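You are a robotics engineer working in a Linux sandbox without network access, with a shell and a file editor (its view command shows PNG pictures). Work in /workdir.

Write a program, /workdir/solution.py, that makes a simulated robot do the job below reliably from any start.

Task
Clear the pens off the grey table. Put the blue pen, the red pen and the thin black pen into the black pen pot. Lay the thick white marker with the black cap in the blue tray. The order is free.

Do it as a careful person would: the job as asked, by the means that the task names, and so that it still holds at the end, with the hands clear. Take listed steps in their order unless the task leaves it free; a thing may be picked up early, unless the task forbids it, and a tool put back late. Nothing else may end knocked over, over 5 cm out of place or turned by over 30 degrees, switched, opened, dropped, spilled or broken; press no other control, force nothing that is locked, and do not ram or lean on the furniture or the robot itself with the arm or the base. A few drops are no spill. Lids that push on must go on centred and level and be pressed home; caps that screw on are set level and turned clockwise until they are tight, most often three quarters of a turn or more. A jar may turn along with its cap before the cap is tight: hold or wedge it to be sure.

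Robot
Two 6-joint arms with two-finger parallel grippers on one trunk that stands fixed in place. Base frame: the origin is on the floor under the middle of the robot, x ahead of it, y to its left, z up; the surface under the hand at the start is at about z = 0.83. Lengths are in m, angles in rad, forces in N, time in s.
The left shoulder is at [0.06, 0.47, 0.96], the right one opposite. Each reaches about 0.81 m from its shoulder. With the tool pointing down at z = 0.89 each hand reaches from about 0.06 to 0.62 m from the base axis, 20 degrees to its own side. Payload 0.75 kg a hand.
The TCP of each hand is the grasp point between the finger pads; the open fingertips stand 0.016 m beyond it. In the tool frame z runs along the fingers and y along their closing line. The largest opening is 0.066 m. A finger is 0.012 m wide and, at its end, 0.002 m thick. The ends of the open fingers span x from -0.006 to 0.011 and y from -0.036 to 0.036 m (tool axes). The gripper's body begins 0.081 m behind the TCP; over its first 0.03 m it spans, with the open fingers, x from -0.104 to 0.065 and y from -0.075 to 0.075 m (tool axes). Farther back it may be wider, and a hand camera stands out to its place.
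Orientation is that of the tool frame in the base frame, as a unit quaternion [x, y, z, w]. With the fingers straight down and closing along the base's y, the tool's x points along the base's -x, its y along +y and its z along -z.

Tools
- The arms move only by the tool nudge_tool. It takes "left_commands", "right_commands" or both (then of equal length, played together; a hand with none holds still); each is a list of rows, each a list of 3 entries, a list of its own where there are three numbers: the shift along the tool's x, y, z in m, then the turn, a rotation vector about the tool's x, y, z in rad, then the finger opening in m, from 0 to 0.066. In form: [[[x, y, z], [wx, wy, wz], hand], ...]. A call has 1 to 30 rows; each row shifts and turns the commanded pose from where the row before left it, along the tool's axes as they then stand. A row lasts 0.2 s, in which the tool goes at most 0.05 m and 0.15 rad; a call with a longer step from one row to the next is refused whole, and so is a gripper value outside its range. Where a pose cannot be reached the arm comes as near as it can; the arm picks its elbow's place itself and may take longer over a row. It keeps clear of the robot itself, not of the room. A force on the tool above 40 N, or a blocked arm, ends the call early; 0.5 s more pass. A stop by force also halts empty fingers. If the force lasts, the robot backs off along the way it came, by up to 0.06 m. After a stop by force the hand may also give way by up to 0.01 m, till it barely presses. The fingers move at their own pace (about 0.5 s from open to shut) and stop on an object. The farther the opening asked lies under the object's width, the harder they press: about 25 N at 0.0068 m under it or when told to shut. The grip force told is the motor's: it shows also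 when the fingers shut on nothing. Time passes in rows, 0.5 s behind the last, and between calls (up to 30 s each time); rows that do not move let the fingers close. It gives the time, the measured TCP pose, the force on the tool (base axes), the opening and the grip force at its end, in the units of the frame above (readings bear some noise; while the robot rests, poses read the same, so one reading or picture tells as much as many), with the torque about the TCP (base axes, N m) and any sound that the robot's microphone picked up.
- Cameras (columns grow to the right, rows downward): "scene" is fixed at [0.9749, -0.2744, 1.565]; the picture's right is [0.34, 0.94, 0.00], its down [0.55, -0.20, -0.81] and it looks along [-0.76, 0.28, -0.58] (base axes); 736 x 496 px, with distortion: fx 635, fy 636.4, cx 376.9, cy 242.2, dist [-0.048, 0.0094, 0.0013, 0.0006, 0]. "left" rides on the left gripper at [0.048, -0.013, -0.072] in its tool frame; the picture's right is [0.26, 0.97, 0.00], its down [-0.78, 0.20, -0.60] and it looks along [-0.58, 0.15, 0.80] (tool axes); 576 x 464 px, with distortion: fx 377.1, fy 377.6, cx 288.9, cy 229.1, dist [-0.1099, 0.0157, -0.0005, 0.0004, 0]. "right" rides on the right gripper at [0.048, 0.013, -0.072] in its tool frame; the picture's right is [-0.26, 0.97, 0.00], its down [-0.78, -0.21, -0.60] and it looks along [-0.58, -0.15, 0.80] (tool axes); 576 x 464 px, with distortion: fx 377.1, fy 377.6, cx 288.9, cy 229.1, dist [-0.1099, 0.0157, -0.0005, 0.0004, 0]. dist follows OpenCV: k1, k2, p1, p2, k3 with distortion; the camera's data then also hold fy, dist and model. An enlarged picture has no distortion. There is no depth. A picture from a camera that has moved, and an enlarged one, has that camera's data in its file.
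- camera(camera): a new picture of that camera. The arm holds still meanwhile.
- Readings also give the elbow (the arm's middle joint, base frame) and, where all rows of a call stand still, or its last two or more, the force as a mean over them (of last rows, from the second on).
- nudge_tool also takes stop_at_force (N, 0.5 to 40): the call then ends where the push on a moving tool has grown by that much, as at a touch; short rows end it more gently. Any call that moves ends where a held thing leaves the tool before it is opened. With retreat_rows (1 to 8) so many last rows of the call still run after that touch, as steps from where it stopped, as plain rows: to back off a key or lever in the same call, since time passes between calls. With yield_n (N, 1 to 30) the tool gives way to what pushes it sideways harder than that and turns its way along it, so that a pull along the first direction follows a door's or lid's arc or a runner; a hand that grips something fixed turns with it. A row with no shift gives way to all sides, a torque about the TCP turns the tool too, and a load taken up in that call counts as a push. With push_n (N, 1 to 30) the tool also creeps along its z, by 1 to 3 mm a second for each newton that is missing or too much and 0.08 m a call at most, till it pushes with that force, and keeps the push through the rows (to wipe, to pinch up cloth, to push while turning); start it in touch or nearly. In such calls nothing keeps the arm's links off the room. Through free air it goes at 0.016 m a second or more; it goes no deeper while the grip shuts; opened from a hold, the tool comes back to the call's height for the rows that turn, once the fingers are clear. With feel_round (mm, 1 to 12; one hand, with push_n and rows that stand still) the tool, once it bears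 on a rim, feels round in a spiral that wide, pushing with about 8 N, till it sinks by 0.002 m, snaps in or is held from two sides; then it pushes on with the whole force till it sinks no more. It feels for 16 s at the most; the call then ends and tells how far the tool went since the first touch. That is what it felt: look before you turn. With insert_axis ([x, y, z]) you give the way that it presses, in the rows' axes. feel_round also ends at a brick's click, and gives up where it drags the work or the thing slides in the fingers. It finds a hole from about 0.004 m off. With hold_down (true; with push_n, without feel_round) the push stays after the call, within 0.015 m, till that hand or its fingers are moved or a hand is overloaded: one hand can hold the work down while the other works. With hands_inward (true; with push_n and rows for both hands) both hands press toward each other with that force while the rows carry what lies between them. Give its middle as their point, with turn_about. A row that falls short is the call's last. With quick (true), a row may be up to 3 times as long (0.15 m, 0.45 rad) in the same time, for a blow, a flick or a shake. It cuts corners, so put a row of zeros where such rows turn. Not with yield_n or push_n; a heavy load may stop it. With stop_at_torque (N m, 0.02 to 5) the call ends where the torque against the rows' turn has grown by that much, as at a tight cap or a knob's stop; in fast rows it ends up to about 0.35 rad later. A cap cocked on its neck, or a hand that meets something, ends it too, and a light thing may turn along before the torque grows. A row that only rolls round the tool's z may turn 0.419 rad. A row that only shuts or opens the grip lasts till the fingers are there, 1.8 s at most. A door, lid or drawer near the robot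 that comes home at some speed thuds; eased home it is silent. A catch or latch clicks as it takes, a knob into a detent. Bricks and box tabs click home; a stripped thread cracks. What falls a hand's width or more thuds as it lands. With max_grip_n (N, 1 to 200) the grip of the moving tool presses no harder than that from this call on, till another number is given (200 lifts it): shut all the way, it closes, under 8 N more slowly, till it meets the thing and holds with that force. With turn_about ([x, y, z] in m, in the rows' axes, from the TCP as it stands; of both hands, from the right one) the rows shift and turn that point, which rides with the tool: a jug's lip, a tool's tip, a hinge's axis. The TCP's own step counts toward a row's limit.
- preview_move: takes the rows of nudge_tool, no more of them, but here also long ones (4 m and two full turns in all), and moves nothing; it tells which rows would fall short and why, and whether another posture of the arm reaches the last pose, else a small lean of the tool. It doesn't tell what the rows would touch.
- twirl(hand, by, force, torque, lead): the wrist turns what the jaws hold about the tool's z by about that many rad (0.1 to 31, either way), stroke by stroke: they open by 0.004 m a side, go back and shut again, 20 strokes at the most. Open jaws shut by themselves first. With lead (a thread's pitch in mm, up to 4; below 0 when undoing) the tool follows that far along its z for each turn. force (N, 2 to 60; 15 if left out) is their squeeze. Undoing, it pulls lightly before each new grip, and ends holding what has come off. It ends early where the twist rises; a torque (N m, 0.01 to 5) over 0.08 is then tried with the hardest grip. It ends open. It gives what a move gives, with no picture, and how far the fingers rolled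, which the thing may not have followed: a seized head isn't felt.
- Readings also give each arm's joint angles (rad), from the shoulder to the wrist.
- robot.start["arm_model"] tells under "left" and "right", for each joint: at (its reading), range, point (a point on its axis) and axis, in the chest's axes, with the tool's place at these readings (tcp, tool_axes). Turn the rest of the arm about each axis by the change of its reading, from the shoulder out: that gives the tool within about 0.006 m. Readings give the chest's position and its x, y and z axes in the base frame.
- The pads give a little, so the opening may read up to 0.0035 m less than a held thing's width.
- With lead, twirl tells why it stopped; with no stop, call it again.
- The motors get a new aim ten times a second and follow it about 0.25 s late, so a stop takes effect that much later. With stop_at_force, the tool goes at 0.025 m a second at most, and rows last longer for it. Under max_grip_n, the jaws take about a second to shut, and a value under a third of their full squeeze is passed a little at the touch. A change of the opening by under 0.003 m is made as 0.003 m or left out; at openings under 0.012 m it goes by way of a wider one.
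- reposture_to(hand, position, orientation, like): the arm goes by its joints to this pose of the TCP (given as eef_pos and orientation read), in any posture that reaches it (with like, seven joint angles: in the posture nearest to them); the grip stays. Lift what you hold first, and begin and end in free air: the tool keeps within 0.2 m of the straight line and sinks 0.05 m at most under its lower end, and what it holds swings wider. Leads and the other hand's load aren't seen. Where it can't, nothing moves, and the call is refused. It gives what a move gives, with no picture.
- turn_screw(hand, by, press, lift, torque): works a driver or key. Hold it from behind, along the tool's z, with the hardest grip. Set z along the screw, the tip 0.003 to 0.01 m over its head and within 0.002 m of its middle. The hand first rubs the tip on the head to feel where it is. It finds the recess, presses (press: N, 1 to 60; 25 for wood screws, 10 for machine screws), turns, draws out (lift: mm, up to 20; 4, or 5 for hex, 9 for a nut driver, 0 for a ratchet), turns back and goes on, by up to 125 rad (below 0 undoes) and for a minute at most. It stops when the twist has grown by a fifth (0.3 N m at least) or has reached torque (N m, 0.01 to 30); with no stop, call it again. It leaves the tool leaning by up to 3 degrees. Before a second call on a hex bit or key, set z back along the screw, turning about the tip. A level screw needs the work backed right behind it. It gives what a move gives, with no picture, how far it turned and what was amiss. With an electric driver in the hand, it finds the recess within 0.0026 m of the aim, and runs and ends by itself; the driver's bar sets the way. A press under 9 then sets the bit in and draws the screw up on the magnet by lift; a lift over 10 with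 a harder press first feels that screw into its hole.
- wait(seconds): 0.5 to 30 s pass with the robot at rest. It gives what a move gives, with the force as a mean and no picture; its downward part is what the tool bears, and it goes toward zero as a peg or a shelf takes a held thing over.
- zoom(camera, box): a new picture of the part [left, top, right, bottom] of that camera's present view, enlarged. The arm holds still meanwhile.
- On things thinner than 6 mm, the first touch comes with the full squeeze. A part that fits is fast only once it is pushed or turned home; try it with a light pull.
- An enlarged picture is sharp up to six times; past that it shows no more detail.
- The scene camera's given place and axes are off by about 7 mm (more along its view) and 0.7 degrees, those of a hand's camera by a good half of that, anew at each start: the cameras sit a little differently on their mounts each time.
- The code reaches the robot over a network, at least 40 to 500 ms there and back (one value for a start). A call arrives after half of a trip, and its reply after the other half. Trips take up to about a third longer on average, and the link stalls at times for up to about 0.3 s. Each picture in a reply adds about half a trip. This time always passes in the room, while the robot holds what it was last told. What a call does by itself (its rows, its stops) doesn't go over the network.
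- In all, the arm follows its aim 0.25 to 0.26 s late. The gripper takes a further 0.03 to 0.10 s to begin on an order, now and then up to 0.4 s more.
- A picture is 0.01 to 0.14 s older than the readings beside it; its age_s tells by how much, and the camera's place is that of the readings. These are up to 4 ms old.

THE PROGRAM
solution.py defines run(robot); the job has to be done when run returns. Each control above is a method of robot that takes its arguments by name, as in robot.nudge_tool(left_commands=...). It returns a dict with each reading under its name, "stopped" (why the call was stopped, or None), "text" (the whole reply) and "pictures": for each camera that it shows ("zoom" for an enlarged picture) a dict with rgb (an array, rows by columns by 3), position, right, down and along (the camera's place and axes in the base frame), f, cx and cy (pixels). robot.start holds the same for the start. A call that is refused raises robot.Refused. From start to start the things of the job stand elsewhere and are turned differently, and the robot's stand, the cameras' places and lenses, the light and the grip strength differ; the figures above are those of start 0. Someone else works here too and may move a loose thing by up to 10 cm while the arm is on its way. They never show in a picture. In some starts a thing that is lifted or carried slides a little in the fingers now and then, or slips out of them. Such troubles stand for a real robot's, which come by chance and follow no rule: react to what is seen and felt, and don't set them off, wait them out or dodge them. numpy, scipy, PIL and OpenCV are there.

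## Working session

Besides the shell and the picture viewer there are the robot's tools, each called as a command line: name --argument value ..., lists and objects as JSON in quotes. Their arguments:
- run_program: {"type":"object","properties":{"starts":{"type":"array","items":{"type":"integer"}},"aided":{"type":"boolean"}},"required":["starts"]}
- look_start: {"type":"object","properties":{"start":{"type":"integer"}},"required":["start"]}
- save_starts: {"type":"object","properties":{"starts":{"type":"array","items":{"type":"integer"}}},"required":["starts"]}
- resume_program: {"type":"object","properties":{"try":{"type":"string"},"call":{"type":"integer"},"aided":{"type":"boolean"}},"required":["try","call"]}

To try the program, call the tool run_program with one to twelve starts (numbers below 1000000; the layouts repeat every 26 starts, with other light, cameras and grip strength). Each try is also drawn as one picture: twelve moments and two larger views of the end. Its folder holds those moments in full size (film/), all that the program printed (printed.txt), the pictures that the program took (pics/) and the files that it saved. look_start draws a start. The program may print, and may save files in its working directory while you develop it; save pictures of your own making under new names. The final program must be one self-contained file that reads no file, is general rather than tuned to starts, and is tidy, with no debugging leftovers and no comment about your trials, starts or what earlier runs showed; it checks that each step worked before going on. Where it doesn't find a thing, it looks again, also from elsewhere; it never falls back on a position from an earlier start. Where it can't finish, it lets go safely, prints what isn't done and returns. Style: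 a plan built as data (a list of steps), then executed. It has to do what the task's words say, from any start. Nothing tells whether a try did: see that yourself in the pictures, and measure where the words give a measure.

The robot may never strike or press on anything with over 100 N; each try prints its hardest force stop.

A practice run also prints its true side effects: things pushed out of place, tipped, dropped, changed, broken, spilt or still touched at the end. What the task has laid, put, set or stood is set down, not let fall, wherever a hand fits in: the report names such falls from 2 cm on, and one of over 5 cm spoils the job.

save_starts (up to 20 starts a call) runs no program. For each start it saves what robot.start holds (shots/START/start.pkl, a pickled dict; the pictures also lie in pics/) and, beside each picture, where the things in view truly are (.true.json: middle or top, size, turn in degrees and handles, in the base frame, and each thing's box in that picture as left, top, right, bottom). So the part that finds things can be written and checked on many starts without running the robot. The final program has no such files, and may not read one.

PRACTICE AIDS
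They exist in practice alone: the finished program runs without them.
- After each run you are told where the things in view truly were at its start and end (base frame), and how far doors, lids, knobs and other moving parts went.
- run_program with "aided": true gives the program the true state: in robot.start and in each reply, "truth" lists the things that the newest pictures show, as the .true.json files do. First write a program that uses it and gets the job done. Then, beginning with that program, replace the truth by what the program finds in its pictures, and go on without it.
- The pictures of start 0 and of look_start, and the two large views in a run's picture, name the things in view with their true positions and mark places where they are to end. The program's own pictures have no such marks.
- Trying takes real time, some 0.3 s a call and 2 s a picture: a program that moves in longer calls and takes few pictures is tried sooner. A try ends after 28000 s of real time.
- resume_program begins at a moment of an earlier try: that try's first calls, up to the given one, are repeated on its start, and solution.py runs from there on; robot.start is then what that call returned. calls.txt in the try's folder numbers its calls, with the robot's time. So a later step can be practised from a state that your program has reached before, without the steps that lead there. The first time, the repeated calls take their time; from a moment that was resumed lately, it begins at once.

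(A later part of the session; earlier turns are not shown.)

run_program --starts '[1022,1034,104,108,109,114,116,117]' --aided true

```text
start 1022: the program ran to its end; ended at 365 s after 238 calls; force stops 0; side effects: none; picture: runs/020_start1022/film.png
truly, at the start (base frame, m): pen middle [0.427, 0.177, 0.835], turned 176.0 degrees; pen pot middle [0.327, 0.083, 0.878], turned -108.0 degrees; pen middle [0.44, 0.33, 0.835], turned 165.0 degrees; pen middle [0.509, -0.046, 0.835], turned 161.0 degrees; marker pen middle [0.303, -0.041, 0.839], turned 14.0 degrees; blue tray top [0.383, -0.35, 0.832], turned -92.0 degrees; blue tray middle [0.383, -0.35, 0.841], turned -92.0 degrees; blank pink-grip toothbrush middle [0.622, 0.121, 0.843], turned 0.0 degrees; blank orange-grip toothbrush middle [0.625, 0.083, 0.843], turned -1.0 degrees
truly, at the end (base frame, m): pen middle [0.331, 0.075, 0.893], turned 168.0 degrees; pen pot middle [0.326, 0.083, 0.878], turned -108.0 degrees; pen middle [0.334, 0.092, 0.894], turned 0.0 degrees; pen middle [0.351, 0.082, 0.901], turned -26.0 degrees; marker pen middle [0.389, -0.365, 0.843], turned 1.0 degrees; blue tray top [0.384, -0.35, 0.832], turned -92.0 degrees; blue tray middle [0.384, -0.35, 0.841], turned -92.0 degrees; sponge middle [0.57, -0.49, 0.846]; belt switch middle [0.59, -0.685, 0.9], turned to 0.0 degrees (shut 0.0, open 60.0); hex key middle [0.575, -0.58, 0.832], turned -10.0 degrees
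truly, parts that move: belt switch turns from 0 (shut) to 60 (open) degrees: 0 at the start, 0 to 0 on the way, 0 at the end; belt speed dial turns from 0 (shut) to 120 (open) degrees: 0 at the start, 0 to 0 on the way, 0 at the end
Done.
calls 239 time 364.5

start 1034: the program ran to its end; ended at 339 s after 235 calls; force stops 0; side effects: none; picture: runs/020_start1034/film.png
truly, at the start (base frame, m): pen middle [0.343, 0.372, 0.835], turned 50.0 degrees; pen pot middle [0.492, 0.065, 0.878], turned -146.0 degrees; pen middle [0.486, 0.319, 0.835], turned -85.0 degrees; pen middle [0.503, -0.082, 0.835], turned 177.0 degrees; marker pen middle [0.299, -0.043, 0.839], turned 169.0 degrees; blue tray top [0.393, -0.319, 0.832], turned 80.0 degrees; blue tray middle [0.393, -0.319, 0.841], turned 80.0 degrees; blank pink-grip toothbrush middle [0.622, 0.221, 0.843], turned 0.0 degrees; blank orange-grip toothbrush middle [0.625, 0.183, 0.843], turned -1.0 degrees; blank green-grip toothbrush middle [0.627, 0.259, 0.843], turned 0.0 degrees; grey tray middle [0.625, 0.24, 0.841], turned -90.0 degrees; blank toothbrush middle [0.622, 0.297, 0.843], turned -1.0 degrees
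truly, at the end (base frame, m): pen middle [0.502, 0.076, 0.894], turned 160.0 degrees; pen pot middle [0.49, 0.064, 0.878], turned -145.0 degrees; pen middle [0.478, 0.068, 0.896], turned -17.0 degrees; pen middle [0.485, 0.049, 0.894], turned -166.0 degrees; marker pen middle [0.391, -0.317, 0.843], turned 172.0 degrees; blue tray top [0.393, -0.319, 0.832], turned 80.0 degrees; blue tray middle [0.393, -0.319, 0.841], turned 80.0 degrees; belt switch middle [0.59, -0.585, 0.9], turned to 0.0 degrees (shut 0.0, open 60.0); belt speed dial middle [0.59, -0.65, 0.9], turned to 0.0 degrees (shut 0.0, open 120.0); sponge middle [0.57, -0.39, 0.846]; hex key middle [0.575, -0.48, 0.832], turned -10.0 degrees; lamp switch middle [0.59, -0.715, 0.9], turned to 60.0 degrees (shut 0.0, open 60.0)
truly, parts that move: belt switch turns from 0 (shut) to 60 (open) degrees: 0 at the start, 0 to 0 on the way, 0 at the end; belt speed dial turns from 0 (shut) to 120 (open) degrees: 0 at the start, 0 to 0 on the way, 0 at the end; lamp switch turns from 0 (shut) to 60 (open) degrees: 60 at the start, 60 to 60 on the way, 60 at the end
Done.
calls 236 time 339.0

start 104: the program ran to its end; ended at 356 s after 242 calls; force stops 0; side effects: none; picture: runs/020_start104/film.png
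truly, at the start (base frame, m): pen middle [0.224, 0.343, 0.835], turned -75.0 degrees; pen pot middle [0.263, 0.16, 0.878], turned 178.0 degrees; pen middle [0.42, 0.293, 0.835], turned 95.0 degrees; pen middle [0.394, -0.003, 0.835], turned 26.0 degrees; marker pen middle [0.371, -0.1, 0.839], turned 25.0 degrees; blue tray top [0.312, -0.311, 0.832], turned 163.0 degrees; blue tray middle [0.312, -0.311, 0.841], turned 163.0 degrees; blank pink-grip toothbrush middle [0.572, 0.171, 0.843], turned 0.0 degrees; blank toothbrush middle [0.572, 0.247, 0.843], turned -1.0 degrees; blank green-grip toothbrush middle [0.577, 0.209, 0.843], turned 0.0 degrees; blank orange-grip toothbrush middle [0.575, 0.133, 0.843], turned -1.0 degrees; grey tray middle [0.575, 0.19, 0.841], turned -90.0 degrees
truly, at the end (base frame, m): pen middle [0.271, 0.148, 0.894], turned -5.0 degrees; pen pot middle [0.263, 0.16, 0.878], turned 178.0 degrees; pen middle [0.272, 0.161, 0.893], turned -13.0 degrees; pen middle [0.274, 0.174, 0.895], turned 162.0 degrees; marker pen middle [0.303, -0.311, 0.843], turned 75.0 degrees; blue tray top [0.312, -0.311, 0.832], turned 163.0 degrees; blue tray middle [0.312, -0.311, 0.841], turned 163.0 degrees; belt switch middle [0.54, -0.635, 0.9], turned to 0.0 degrees (shut 0.0, open 60.0); sponge middle [0.52, -0.44, 0.846]; hex key middle [0.525, -0.53, 0.832], turned -10.0 degrees; belt speed dial middle [0.54, -0.7, 0.9], turned to 0.0 degrees (shut 0.0, open 120.0); lamp switch middle [0.54, -0.765, 0.9], turned to 60.0 degrees (shut 0.0, open 60.0)
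truly, parts that move: belt switch turns from 0 (shut) to 60 (open) degrees: 0 at the start, 0 to 0 on the way, 0 at the end; belt speed dial turns from 0 (shut) to 120 (open) degrees: 0 at the start, 0 to 0 on the way, 0 at the end; lamp switch turns from 0 (shut) to 60 (open) degrees: 60 at the start, 60 to 60 on the way, 60 at the end
Beginning again with the blue pen: the pen has swung round between the fingers.
Beginning again with the black pen: the pot is not where it was.
Beginning again with the red pen: the pot is not where it was.
Done.
calls 243 time 355.4

start 108: the program ran to its end; ended at 328 s after 226 calls; force stops 0; side effects: none; picture: runs/020_start108/film.png
truly, at the start (base frame, m): pen middle [0.381, 0.214, 0.835], turned 88.0 degrees; pen pot middle [0.331, -0.09, 0.878], turned 170.0 degrees; pen middle [0.377, 0.042, 0.835], turned -5.0 degrees; pen middle [0.424, -0.134, 0.835], turned 93.0 degrees; marker pen middle [0.223, -0.243, 0.839], turned 86.0 degrees; blue tray top [0.353, -0.415, 0.832], turned 91.0 degrees; blue tray middle [0.353, -0.415, 0.841], turned 91.0 degrees
truly, at the end (base frame, m): pen middle [0.312, -0.102, 0.9], turned -167.0 degrees; pen pot middle [0.331, -0.09, 0.878], turned 170.0 degrees; pen middle [0.332, -0.08, 0.893], turned -146.0 degrees; pen middle [0.345, -0.082, 0.895], turned 143.0 degrees; marker pen middle [0.355, -0.411, 0.843], turned 6.0 degrees; blue tray top [0.353, -0.415, 0.832], turned 91.0 degrees; blue tray middle [0.353, -0.415, 0.841], turned 91.0 degrees; sponge middle [0.52, -0.59, 0.846]; hex key middle [0.525, -0.68, 0.832], turned -10.0 degrees; belt switch middle [0.54, -0.785, 0.9], turned to 0.0 degrees (shut 0.0, open 60.0)
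truly, parts that move: belt switch turns from 0 (shut) to 60 (open) degrees: 0 at the start, 0 to 0 on the way, 0 at the end
Done.
calls 227 time 328.1

start 109: the program ran to its end; ended at 394 s after 224 calls; force stops 0; side effects: none; picture: runs/020_start109/film.png
truly, at the start (base frame, m): pen middle [0.321, 0.26, 0.835], turned -73.0 degrees; pen pot middle [0.436, 0.109, 0.878], turned 176.0 degrees; pen middle [0.303, 0.144, 0.835], turned -4.0 degrees; pen middle [0.38, -0.055, 0.835], turned -116.0 degrees; marker pen middle [0.459, -0.102, 0.839], turned 96.0 degrees; blue tray top [0.357, -0.375, 0.832], turned -64.0 degrees; blue tray middle [0.357, -0.375, 0.841], turned -64.0 degrees
truly, at the end (base frame, m): pen middle [0.441, 0.104, 0.893], turned -169.0 degrees; pen pot middle [0.433, 0.109, 0.878], turned 178.0 degrees; pen middle [0.44, 0.114, 0.892], turned -168.0 degrees; pen middle [0.424, 0.119, 0.894], turned -173.0 degrees; marker pen middle [0.35, -0.37, 0.843], turned 23.0 degrees; blue tray top [0.357, -0.375, 0.832], turned -64.0 degrees; blue tray middle [0.357, -0.375, 0.841], turned -64.0 degrees; sponge middle [0.57, -0.49, 0.846]; belt switch middle [0.59, -0.685, 0.9], turned to 0.0 degrees (shut 0.0, open 60.0); hex key middle [0.575, -0.58, 0.832], turned -10.0 degrees
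truly, parts that move: belt switch turns from 0 (shut) to 60 (open) degrees: 0 at the start, 0 to 0 on the way, 0 at the end; belt speed dial turns from 0 (shut) to 120 (open) degrees: 0 at the start, 0 to 0 on the way, 0 at the end
Done.
calls 225 time 393.2

start 114: the program ran to its end; ended at 395 s after 257 calls; force stops 0; side effects: none; picture: runs/020_start114/film.png
truly, at the start (base frame, m): pen middle [0.311, 0.128, 0.835], turned -148.0 degrees; pen pot middle [0.339, 0.002, 0.878], turned -64.0 degrees; pen middle [0.428, 0.252, 0.835], turned 70.0 degrees; pen middle [0.461, -0.005, 0.835], turned 74.0 degrees; marker pen middle [0.387, -0.222, 0.839], turned 130.0 degrees; blue tray top [0.345, -0.433, 0.832], turned 158.0 degrees; blue tray middle [0.345, -0.433, 0.841], turned 158.0 degrees
truly, at the end (base frame, m): pen middle [0.347, 0.004, 0.892], turned 156.0 degrees; pen pot middle [0.338, 0.002, 0.878], turned -64.0 degrees; pen middle [0.354, -0.015, 0.901], turned -13.0 degrees; pen middle [0.337, -0.012, 0.893], turned 147.0 degrees; marker pen middle [0.346, -0.444, 0.843], turned 66.0 degrees; blue tray top [0.345, -0.433, 0.832], turned 158.0 degrees; blue tray middle [0.345, -0.433, 0.841], turned 158.0 degrees; sponge middle [0.57, -0.54, 0.846]; hex key middle [0.575, -0.63, 0.832], turned -10.0 degrees
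Could not put the red pen into the pen pot: the left arm was halted: stopped in row 7 (left hand): the held thing left the tool; the commanded pose is now the measured one.
Done.
calls 258 time 394.2

start 116: the program ran to its end; ended at 372 s after 233 calls; force stops 0; side effects: none; picture: runs/020_start116/film.png
truly, at the start (base frame, m): pen middle [0.349, 0.223, 0.835], turned 77.0 degrees; pen pot middle [0.305, 0.078, 0.878], turned -121.0 degrees; pen middle [0.413, 0.186, 0.835], turned 83.0 degrees; pen middle [0.306, -0.206, 0.835], turned -1.0 degrees; marker pen middle [0.312, -0.099, 0.839], turned 61.0 degrees; blue tray top [0.347, -0.341, 0.832], turned -72.0 degrees; blue tray middle [0.347, -0.341, 0.841], turned -72.0 degrees; blank pink-grip toothbrush middle [0.622, 0.071, 0.843], turned 0.0 degrees; blank orange-grip toothbrush middle [0.625, 0.033, 0.843], turned -1.0 degrees; blank green-grip toothbrush middle [0.627, 0.109, 0.843], turned 0.0 degrees; blank toothbrush middle [0.622, 0.147, 0.843], turned -1.0 degrees; grey tray middle [0.625, 0.09, 0.841], turned -90.0 degrees
truly, at the end (base frame, m): pen middle [0.315, 0.075, 0.892], turned 14.0 degrees; pen pot middle [0.305, 0.078, 0.878], turned -121.0 degrees; pen middle [0.324, 0.087, 0.9], turned 43.0 degrees; pen middle [0.297, 0.069, 0.894], turned 104.0 degrees; marker pen middle [0.345, -0.34, 0.843], turned 18.0 degrees; blue tray top [0.347, -0.341, 0.832], turned -72.0 degrees; blue tray middle [0.347, -0.341, 0.841], turned -72.0 degrees; sponge middle [0.57, -0.54, 0.846]; hex key middle [0.575, -0.63, 0.832], turned -10.0 degrees; belt switch middle [0.59, -0.735, 0.9], turned to 0.0 degrees (shut 0.0, open 60.0)
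truly, parts that move: belt switch turns from 0 (shut) to 60 (open) degrees: 0 at the start, 0 to 0 on the way, 0 at the end
Could not put the blue pen into the pen pot: the blue pen is no longer in front of the fingers.
Done.
calls 234 time 371.6

start 117: the program ran to its end; ended at 403 s after 266 calls; force stops 0; side effects: none; picture: runs/020_start117/film.png
truly, at the start (base frame, m): pen middle [0.327, 0.347, 0.835], turned -146.0 degrees; pen pot middle [0.263, 0.005, 0.878], turned 13.0 degrees; pen middle [0.289, 0.202, 0.835], turned -82.0 degrees; pen middle [0.365, -0.197, 0.835], turned -61.0 degrees; marker pen middle [0.237, -0.131, 0.839], turned -131.0 degrees; blue tray top [0.288, -0.406, 0.832], turned 88.0 degrees; sponge middle [0.52, -0.49, 0.846]; blue tray middle [0.288, -0.406, 0.841], turned 88.0 degrees; hex key middle [0.525, -0.58, 0.832], turned -10.0 degrees; belt switch middle [0.54, -0.685, 0.9], turned to 0.0 degrees (shut 0.0, open 60.0); belt speed dial middle [0.54, -0.75, 0.9], turned to 0.0 degrees (shut 0.0, open 120.0); blank pink-grip toothbrush middle [0.572, 0.121, 0.843], turned 0.0 degrees; blank orange-grip toothbrush middle [0.575, 0.083, 0.843], turned -1.0 degrees; grey tray middle [0.575, 0.14, 0.841], turned -90.0 degrees; blank green-grip toothbrush middle [0.577, 0.159, 0.843], turned 0.0 degrees; blank toothbrush middle [0.572, 0.197, 0.843], turned -1.0 degrees
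truly, at the end (base frame, m): pen middle [0.285, -0.001, 0.901], turned -12.0 degrees; pen pot middle [0.263, 0.006, 0.878], turned 13.0 degrees; pen middle [0.268, -0.01, 0.893], turned 168.0 degrees; pen middle [0.268, 0.013, 0.892], turned -167.0 degrees; marker pen middle [0.273, -0.422, 0.844], turned 178.0 degrees; blue tray top [0.288, -0.406, 0.832], turned 88.0 degrees; blue tray middle [0.288, -0.406, 0.841], turned 88.0 degrees; sponge middle [0.52, -0.49, 0.846]; belt switch middle [0.54, -0.685, 0.9], turned to 0.0 degrees (shut 0.0, open 60.0); hex key middle [0.525, -0.58, 0.832], turned -10.0 degrees; belt speed dial middle [0.54, -0.75, 0.9], turned to 0.0 degrees (shut 0.0, open 120.0)
truly, parts that move: belt switch turns from 0 (shut) to 60 (open) degrees: 0 at the start, 0 to 0 on the way, 0 at the end; belt speed dial turns from 0 (shut) to 120 (open) degrees: 0 at the start, 0 to 0 on the way, 0 at the end; lamp switch turns from 0 (shut) to 60 (open) degrees: 60 at the start, 60 to 60 on the way, 60 at the end
Could not lay the marker in the blue tray: the marker is no longer in front of the fingers.
Could not put the red pen into the pen pot: the right arm was halted: stopped in row 7 (right hand): the held thing left the tool; the commanded pose is now the measured one.
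Done.
calls 267 time 403.1
```

```bash
cd /workdir; grep -v "feel_down\|set_fingers\|choose_grasp" runs/020_start104/trace.txt | sed -n 12,62p | cut -c1-190
```

```text
[ 52  88.3] track blue [226, 351, 835] -74 0.87 moved [0, -1, 0] reach 43 aside 1 below 35
[ 60  94.7] track blue [225, 351, 837] -74 0.85 moved [0, -1, 2] reach 30 aside 0 below -1
[ 71 116.2] fit_hanging_pen tip [367, 193, 998] swing 48 match 0.95
[ 71 116.2] >>> Beginning again with the blue pen: the pen has swung round between the fingers.
[ 80 131.4] fit_hanging_pen tip [290, 164, 976] swing 1 match 0.97
[ 80 131.4] fit_hanging_pen tip [279, 178, 979] swing 6 match 0.91
[ 80 131.4] locate_tip 2 sightings, expected [274, 171, 978] off [13, 4, -11]
[101 150.3] let_go at [253, 161, 946] [-1.5, 4.8, 0.2] pot [267, 168, 825]
[107 161.8] leaning_pen_score 1.00
[107 161.8] leaning_pen_score 1.00
[108 161.8] lies_about None False
[111 171.4] survey scene | mark [313, -306, 839] 74 0.91 | red  [397, 8, 835] 27 0.92 | blac [420, 301, 835] 95 0.81 | pot [267, 168, 827] tray [321, -305] edge 203
[113 179.2] survey left | red  [395, -5, 833] 30 0.78 | blac [417, 290, 832] 96 0.96 | pot [267, 168, 827] tray [321, -305] edge 203
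[113 179.2] calibrate [-4, -6, 0]
[116 185.0] track blac [418, 289, 838] 95 0.75 moved [0, 0, 6] reach 61 aside -1 below 24
[127 193.9] track blac [419, 290, 838] 95 0.71 moved [1, 0, 0] reach 42 aside 0 below -2
[137 210.4] >>> Beginning again with the black pen: the pot is not where it was.
[147 225.4] fit_hanging_pen tip [211, 180, 986] swing -4 match 1.00
[147 225.4] locate_tip 1 sightings, expected [240, 181, 980] off [-25, -4, 3]
[166 242.6] let_go at [257, 179, 951] [1.1, 3.2, 0.8] pot [235, 178, 830]
[172 253.0] leaning_pen_score 0.90
[172 253.0] leaning_pen_score 0.30
[173 253.0] lies_about None False
[176 261.3] survey scene | mark [311, -317, 839] 74 0.89 | red  [395, -4, 835] 27 0.92 | pot [266, 157, 825] tray [319, -316] edge 199
[178 270.1] survey left | red  [397, 2, 838] 28 0.90 | pot [266, 157, 825] tray [319, -316] edge 199
[178 270.1] calibrate [-2, -1, 0]
[181 276.0] track red  [399, 1, 839] 27 0.82 moved [2, -1, 1] reach 62 aside -5 below 32
[193 286.1] track red  [401, 2, 838] 27 0.78 moved [2, 0, 0] reach 44 aside 0 below 4
[204 305.1] >>> Beginning again with the red pen: the pot is not where it was.
[214 320.2] fit_hanging_pen tip [208, 200, 996] swing -4 match 0.93
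[214 320.2] locate_tip 1 sightings, expected [235, 194, 979] off [-24, 1, 10]
[233 337.7] let_go at [252, 188, 952] [2.6, 0.2, -1.9] pot [231, 191, 830]
[239 348.3] leaning_pen_score 0.97
[239 348.3] leaning_pen_score 0.30
[240 348.3] lies_about None False
[242 355.4] survey scene | mark [313, -312, 839] 74 0.90 | pot [267, 163, 825] tray [321, -310] edge 200
[242 355.4] lies_about mark [313, -312, 839] 74 0.90 False
[242 355.4] >>> Done.
[242 355.4] end
```

```bash
cd /workdir && ls && wc -l src/*.py && cat build.sh && cat src/a_base.py src/b_arm.py
```

```text
be.py
bf.py
bf2.py
bf3.py
bp.py
bs.py
build.sh
ce.py
ck.py
cr.py
dev.py
e1.py
e2.py
ed.py
eg.py
feas.py
gh.py
h2.py
h3.py
h4.py
hc.py
hs.py
ht.py
hv.py
ins.py
kin.py
lg.py
mk.py
mk2.py
mont.py
mv.py
ortho.py
pics
pv.py
rp.py
runs
sheet.py
shots
sl.py
solution.py
src
start0
t1.py
t2.py
te.py
tk.py
tk2.py
tk3.py
tl.py
tmp
touch.py
vc.py
vf.py
vh.py
vt.py
vz.py
   67 src/a_base.py
   90 src/b_arm.py
  174 src/c_drive.py
  469 src/d_see.py
  163 src/e_table.py
  152 src/f_plan.py
  445 src/g_job.py
   60 src/log.py
  112 src/x_aided.py
 1732 total
#!/bin/bash
cd /workdir
cat src/a_base.py src/b_arm.py src/c_drive.py src/d_see.py src/e_table.py src/f_plan.py src/g_job.py > tmp/final.py
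if [ "$1" = final ]; then cp tmp/final.py solution.py; else cat tmp/final.py src/log.py > solution.py; fi
python3 -c "import ast;ast.parse(open('solution.py').read())" && wc -l solution.py
"""Put the three pens into the pen pot and lay the marker in the blue tray.

Things are found by fitting their known shapes to the pictures: first in the scene camera's, then
from close by in a hand camera's. Heights are settled by touch. A pen is taken near one end with
slanted fingers, turned upright and stood in the pot while the other hand's camera watches.
"""
from dataclasses import dataclass
from itertools import product
from typing import Callable

import cv2
import numpy as np
from scipy.spatial.transform import Rotation

# ---------------------------------------------------------------- dimensions (m) and small helpers

TABLE_Z, TABLE_DEPTH = 0.83, 0.4
POT_RADIUS, POT_HEIGHT, POT_FLOOR = 0.039, 0.095, 0.003
TRAY_LENGTH, TRAY_WIDTH, TRAY_HEIGHT, TRAY_FLOOR = 0.215, 0.17, 0.022, 0.002
PEN_LENGTH, PEN_RADIUS = 0.142, 0.005
MARKER_LENGTH, MARKER_RADIUS = 0.135, 0.009
FULL_OPENING = 0.066
UP = np.array([0.0, 0.0, 1.0])
DEGREE = np.pi / 180


def spin(vector):
    return cv2.Rodrigues(np.asarray(vector, float))[0]


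def spin_of(matrix):
    return Rotation.from_matrix(matrix).as_rotvec()


def heading(angles):
    """The level unit vector of each angle."""
    return np.stack([np.cos(angles), np.sin(angles), np.zeros_like(angles)], -1)


def circle(count):
    return heading(np.arange(count) * 2 * np.pi / count)


def bearing(vector):
    return np.arctan2(vector[1], vector[0])


def length(vector):
    return float(np.linalg.norm(vector))


def unit(vectors):
    return vectors / np.linalg.norm(vectors, axis=-1, keepdims=True)


def at_height(point, z):
    return np.array([point[0], point[1], z])


def shortfall(value, wanted):
    """A cost that is 0 from the wanted value up and 1 at nothing."""
    return max(0.0, 1 - value / wanted) ** 2


class Trouble(Exception):
    """A step did not go as it should."""


# ---------------------------------------------------------------- arm geometry

SHOULDER = {"left": np.array([0.06, 0.47, 0.96]), "right": np.array([0.06, -0.47, 0.96])}
UPPER_ARM, FOREARM, HAND = np.array([0.06, 0.0, 0.3]), 0.3, 0.2
LONGEST_REACH = 0.596
WRIST_TO_TOOL = np.array([[0.0, 0.0, 1.0], [0.0, 1.0, 0.0], [-1.0, 0.0, 0.0]])
# Waist, shoulder, elbow, forearm roll, wrist bend and hand roll. The wrist stays bent to
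# one side, so that no path between two postures crosses its singularity.
JOINT_LOW = np.array([-2.0, -1.7, 0.55, -2.6, 0.3, -2.92])
JOINT_HIGH = np.array([2.0, 1.17, 2.95, 2.6, 2.1, 2.92])
# Balls (x, y, z, radius) in the tool frame; a finger's y counts from its pad.
FINGER_BALLS = np.array([[0.002, 0.001, 0.009, 0.007], [0.002, 0.008, -0.015, 0.014],
                         [0.0, 0.018, -0.048, 0.024], [0.0, 0.018, -0.075, 0.025]])
BODY_BALLS = np.array([[0.0, -0.055, -0.1, 0.025], [0.0, 0.0, -0.1, 0.03], [0.0, 0.055, -0.1, 0.025],
                       [0.048, 0.0, -0.088, 0.024], [-0.045, 0.0, -0.108, 0.03],
                       [-0.08, 0.0, -0.108, 0.032], [0.0, 0.0, -0.15, 0.04], [0.0, 0.0, -0.2, 0.045]])


def tool_axes(azimuth, tilt):
    """The tool with its camera facing the azimuth and its fingers tilted from down toward it."""
    return spin(UP * azimuth) @ spin([0, -tilt, 0]) @ np.diag([-1.0, 1.0, -1.0])


def forward(side, joints):
    """TCP, tool axes and elbow of a posture."""
    waist, shoulder, elbow, roll, bend, twist = joints
    plane = spin(UP * waist)
    elbow_at = SHOULDER[side] + plane @ spin([0, shoulder, 0]) @ UPPER_ARM
    forearm = plane @ spin([0, shoulder + elbow - np.pi / 2, 0])
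    axes = forearm @ spin([roll, 0, 0]) @ spin([0, bend, 0]) @ spin([twist, 0, 0]) @ WRIST_TO_TOOL
    return elbow_at + FOREARM * forearm[:, 0] + HAND * axes[:, 2], axes, elbow_at


def inverse(side, tcp, axes, slack=0.0):
    """The posture for a pose, or None if it lies beyond the limits."""
    wrist = tcp - HAND * axes[:, 2] - SHOULDER[side]
    span, upper = length(wrist), length(UPPER_ARM)
    if not 0.12 < span <= LONGEST_REACH + min(slack, 0.009):
        return None
    rise = np.arcsin(wrist[2] / span)
    at_shoulder = np.arccos((upper ** 2 + span ** 2 - FOREARM ** 2) / (2 * upper * span))
    at_wrist = np.arccos((FOREARM ** 2 + span ** 2 - upper ** 2) / (2 * FOREARM * span))
    shoulder = np.arctan2(UPPER_ARM[2], UPPER_ARM[0]) - rise - at_shoulder
    pitch = at_wrist - rise
    rest = (spin(UP * bearing(wrist)) @ spin([0, pitch, 0])).T @ axes @ WRIST_TO_TOOL.T
    joints = np.array([bearing(wrist), shoulder, pitch - shoulder + np.pi / 2,
                       np.arctan2(rest[1, 0], -rest[2, 0]), np.arccos(np.clip(rest[0, 0], -1, 1)),
                       np.arctan2(rest[0, 1], rest[0, 2])])
    inside = (joints >= JOINT_LOW - slack) & (joints <= JOINT_HIGH + slack)
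    return joints if inside.all() else None


def strain(side, tcp, axes):
    """How near a pose is to the arm's limits: 0 at ease, infinite out of reach."""
    joints = inverse(side, tcp, axes)
    if joints is None:
        return np.inf
    spare = np.minimum(joints - JOINT_LOW, JOINT_HIGH - joints)[3:]
    reach = LONGEST_REACH - length(tcp - HAND * axes[:, 2] - SHOULDER[side])
    return sum(shortfall(angle, 0.35) for angle in spare) + shortfall(reach, 0.05) + 2 * shortfall(reach, 0.018)


def hand_balls(tcp, axes, opening, load=None):
    """Balls that cover the hand, with those of what it holds."""
    fingers = FINGER_BALLS + [0, opening / 2, 0, 0]
    balls = np.vstack([fingers, fingers * [1, -1, 1, 1], BODY_BALLS] + ([] if load is None else [load]))
    return np.column_stack([tcp + balls[:, :3] @ axes.T, balls[:, 3]])


def arm_balls(side, joints, opening, load=None):
    """The hand's balls, followed by ten for the upper arm and the forearm."""
    tcp, axes, elbow = forward(side, joints)
    wrist = tcp - HAND * axes[:, 2]
    links = [[*(a + (b - a) * share), 0.045] for a, b in ((SHOULDER[side], elbow), (elbow, wrist))
             for share in (0.2, 0.4, 0.6, 0.8, 1.0)]
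    return np.vstack([hand_balls(tcp, axes, opening, load), links])


def gap_to_cylinder(balls, centre, radius, top):
    across = np.linalg.norm(balls[:, :2] - centre[:2], axis=1) - radius
    above = balls[:, 2] - top
    outside = np.hypot(np.maximum(across, 0), np.maximum(above, 0))
    return np.min(outside + np.minimum(np.maximum(across, above), 0) - balls[:, 3])


def gap_between(balls, others):
    apart = np.linalg.norm(balls[:, None, :3] - others[None, :, :3], axis=2)
    return np.min(apart - balls[:, None, 3] - others[None, :, 3])
```

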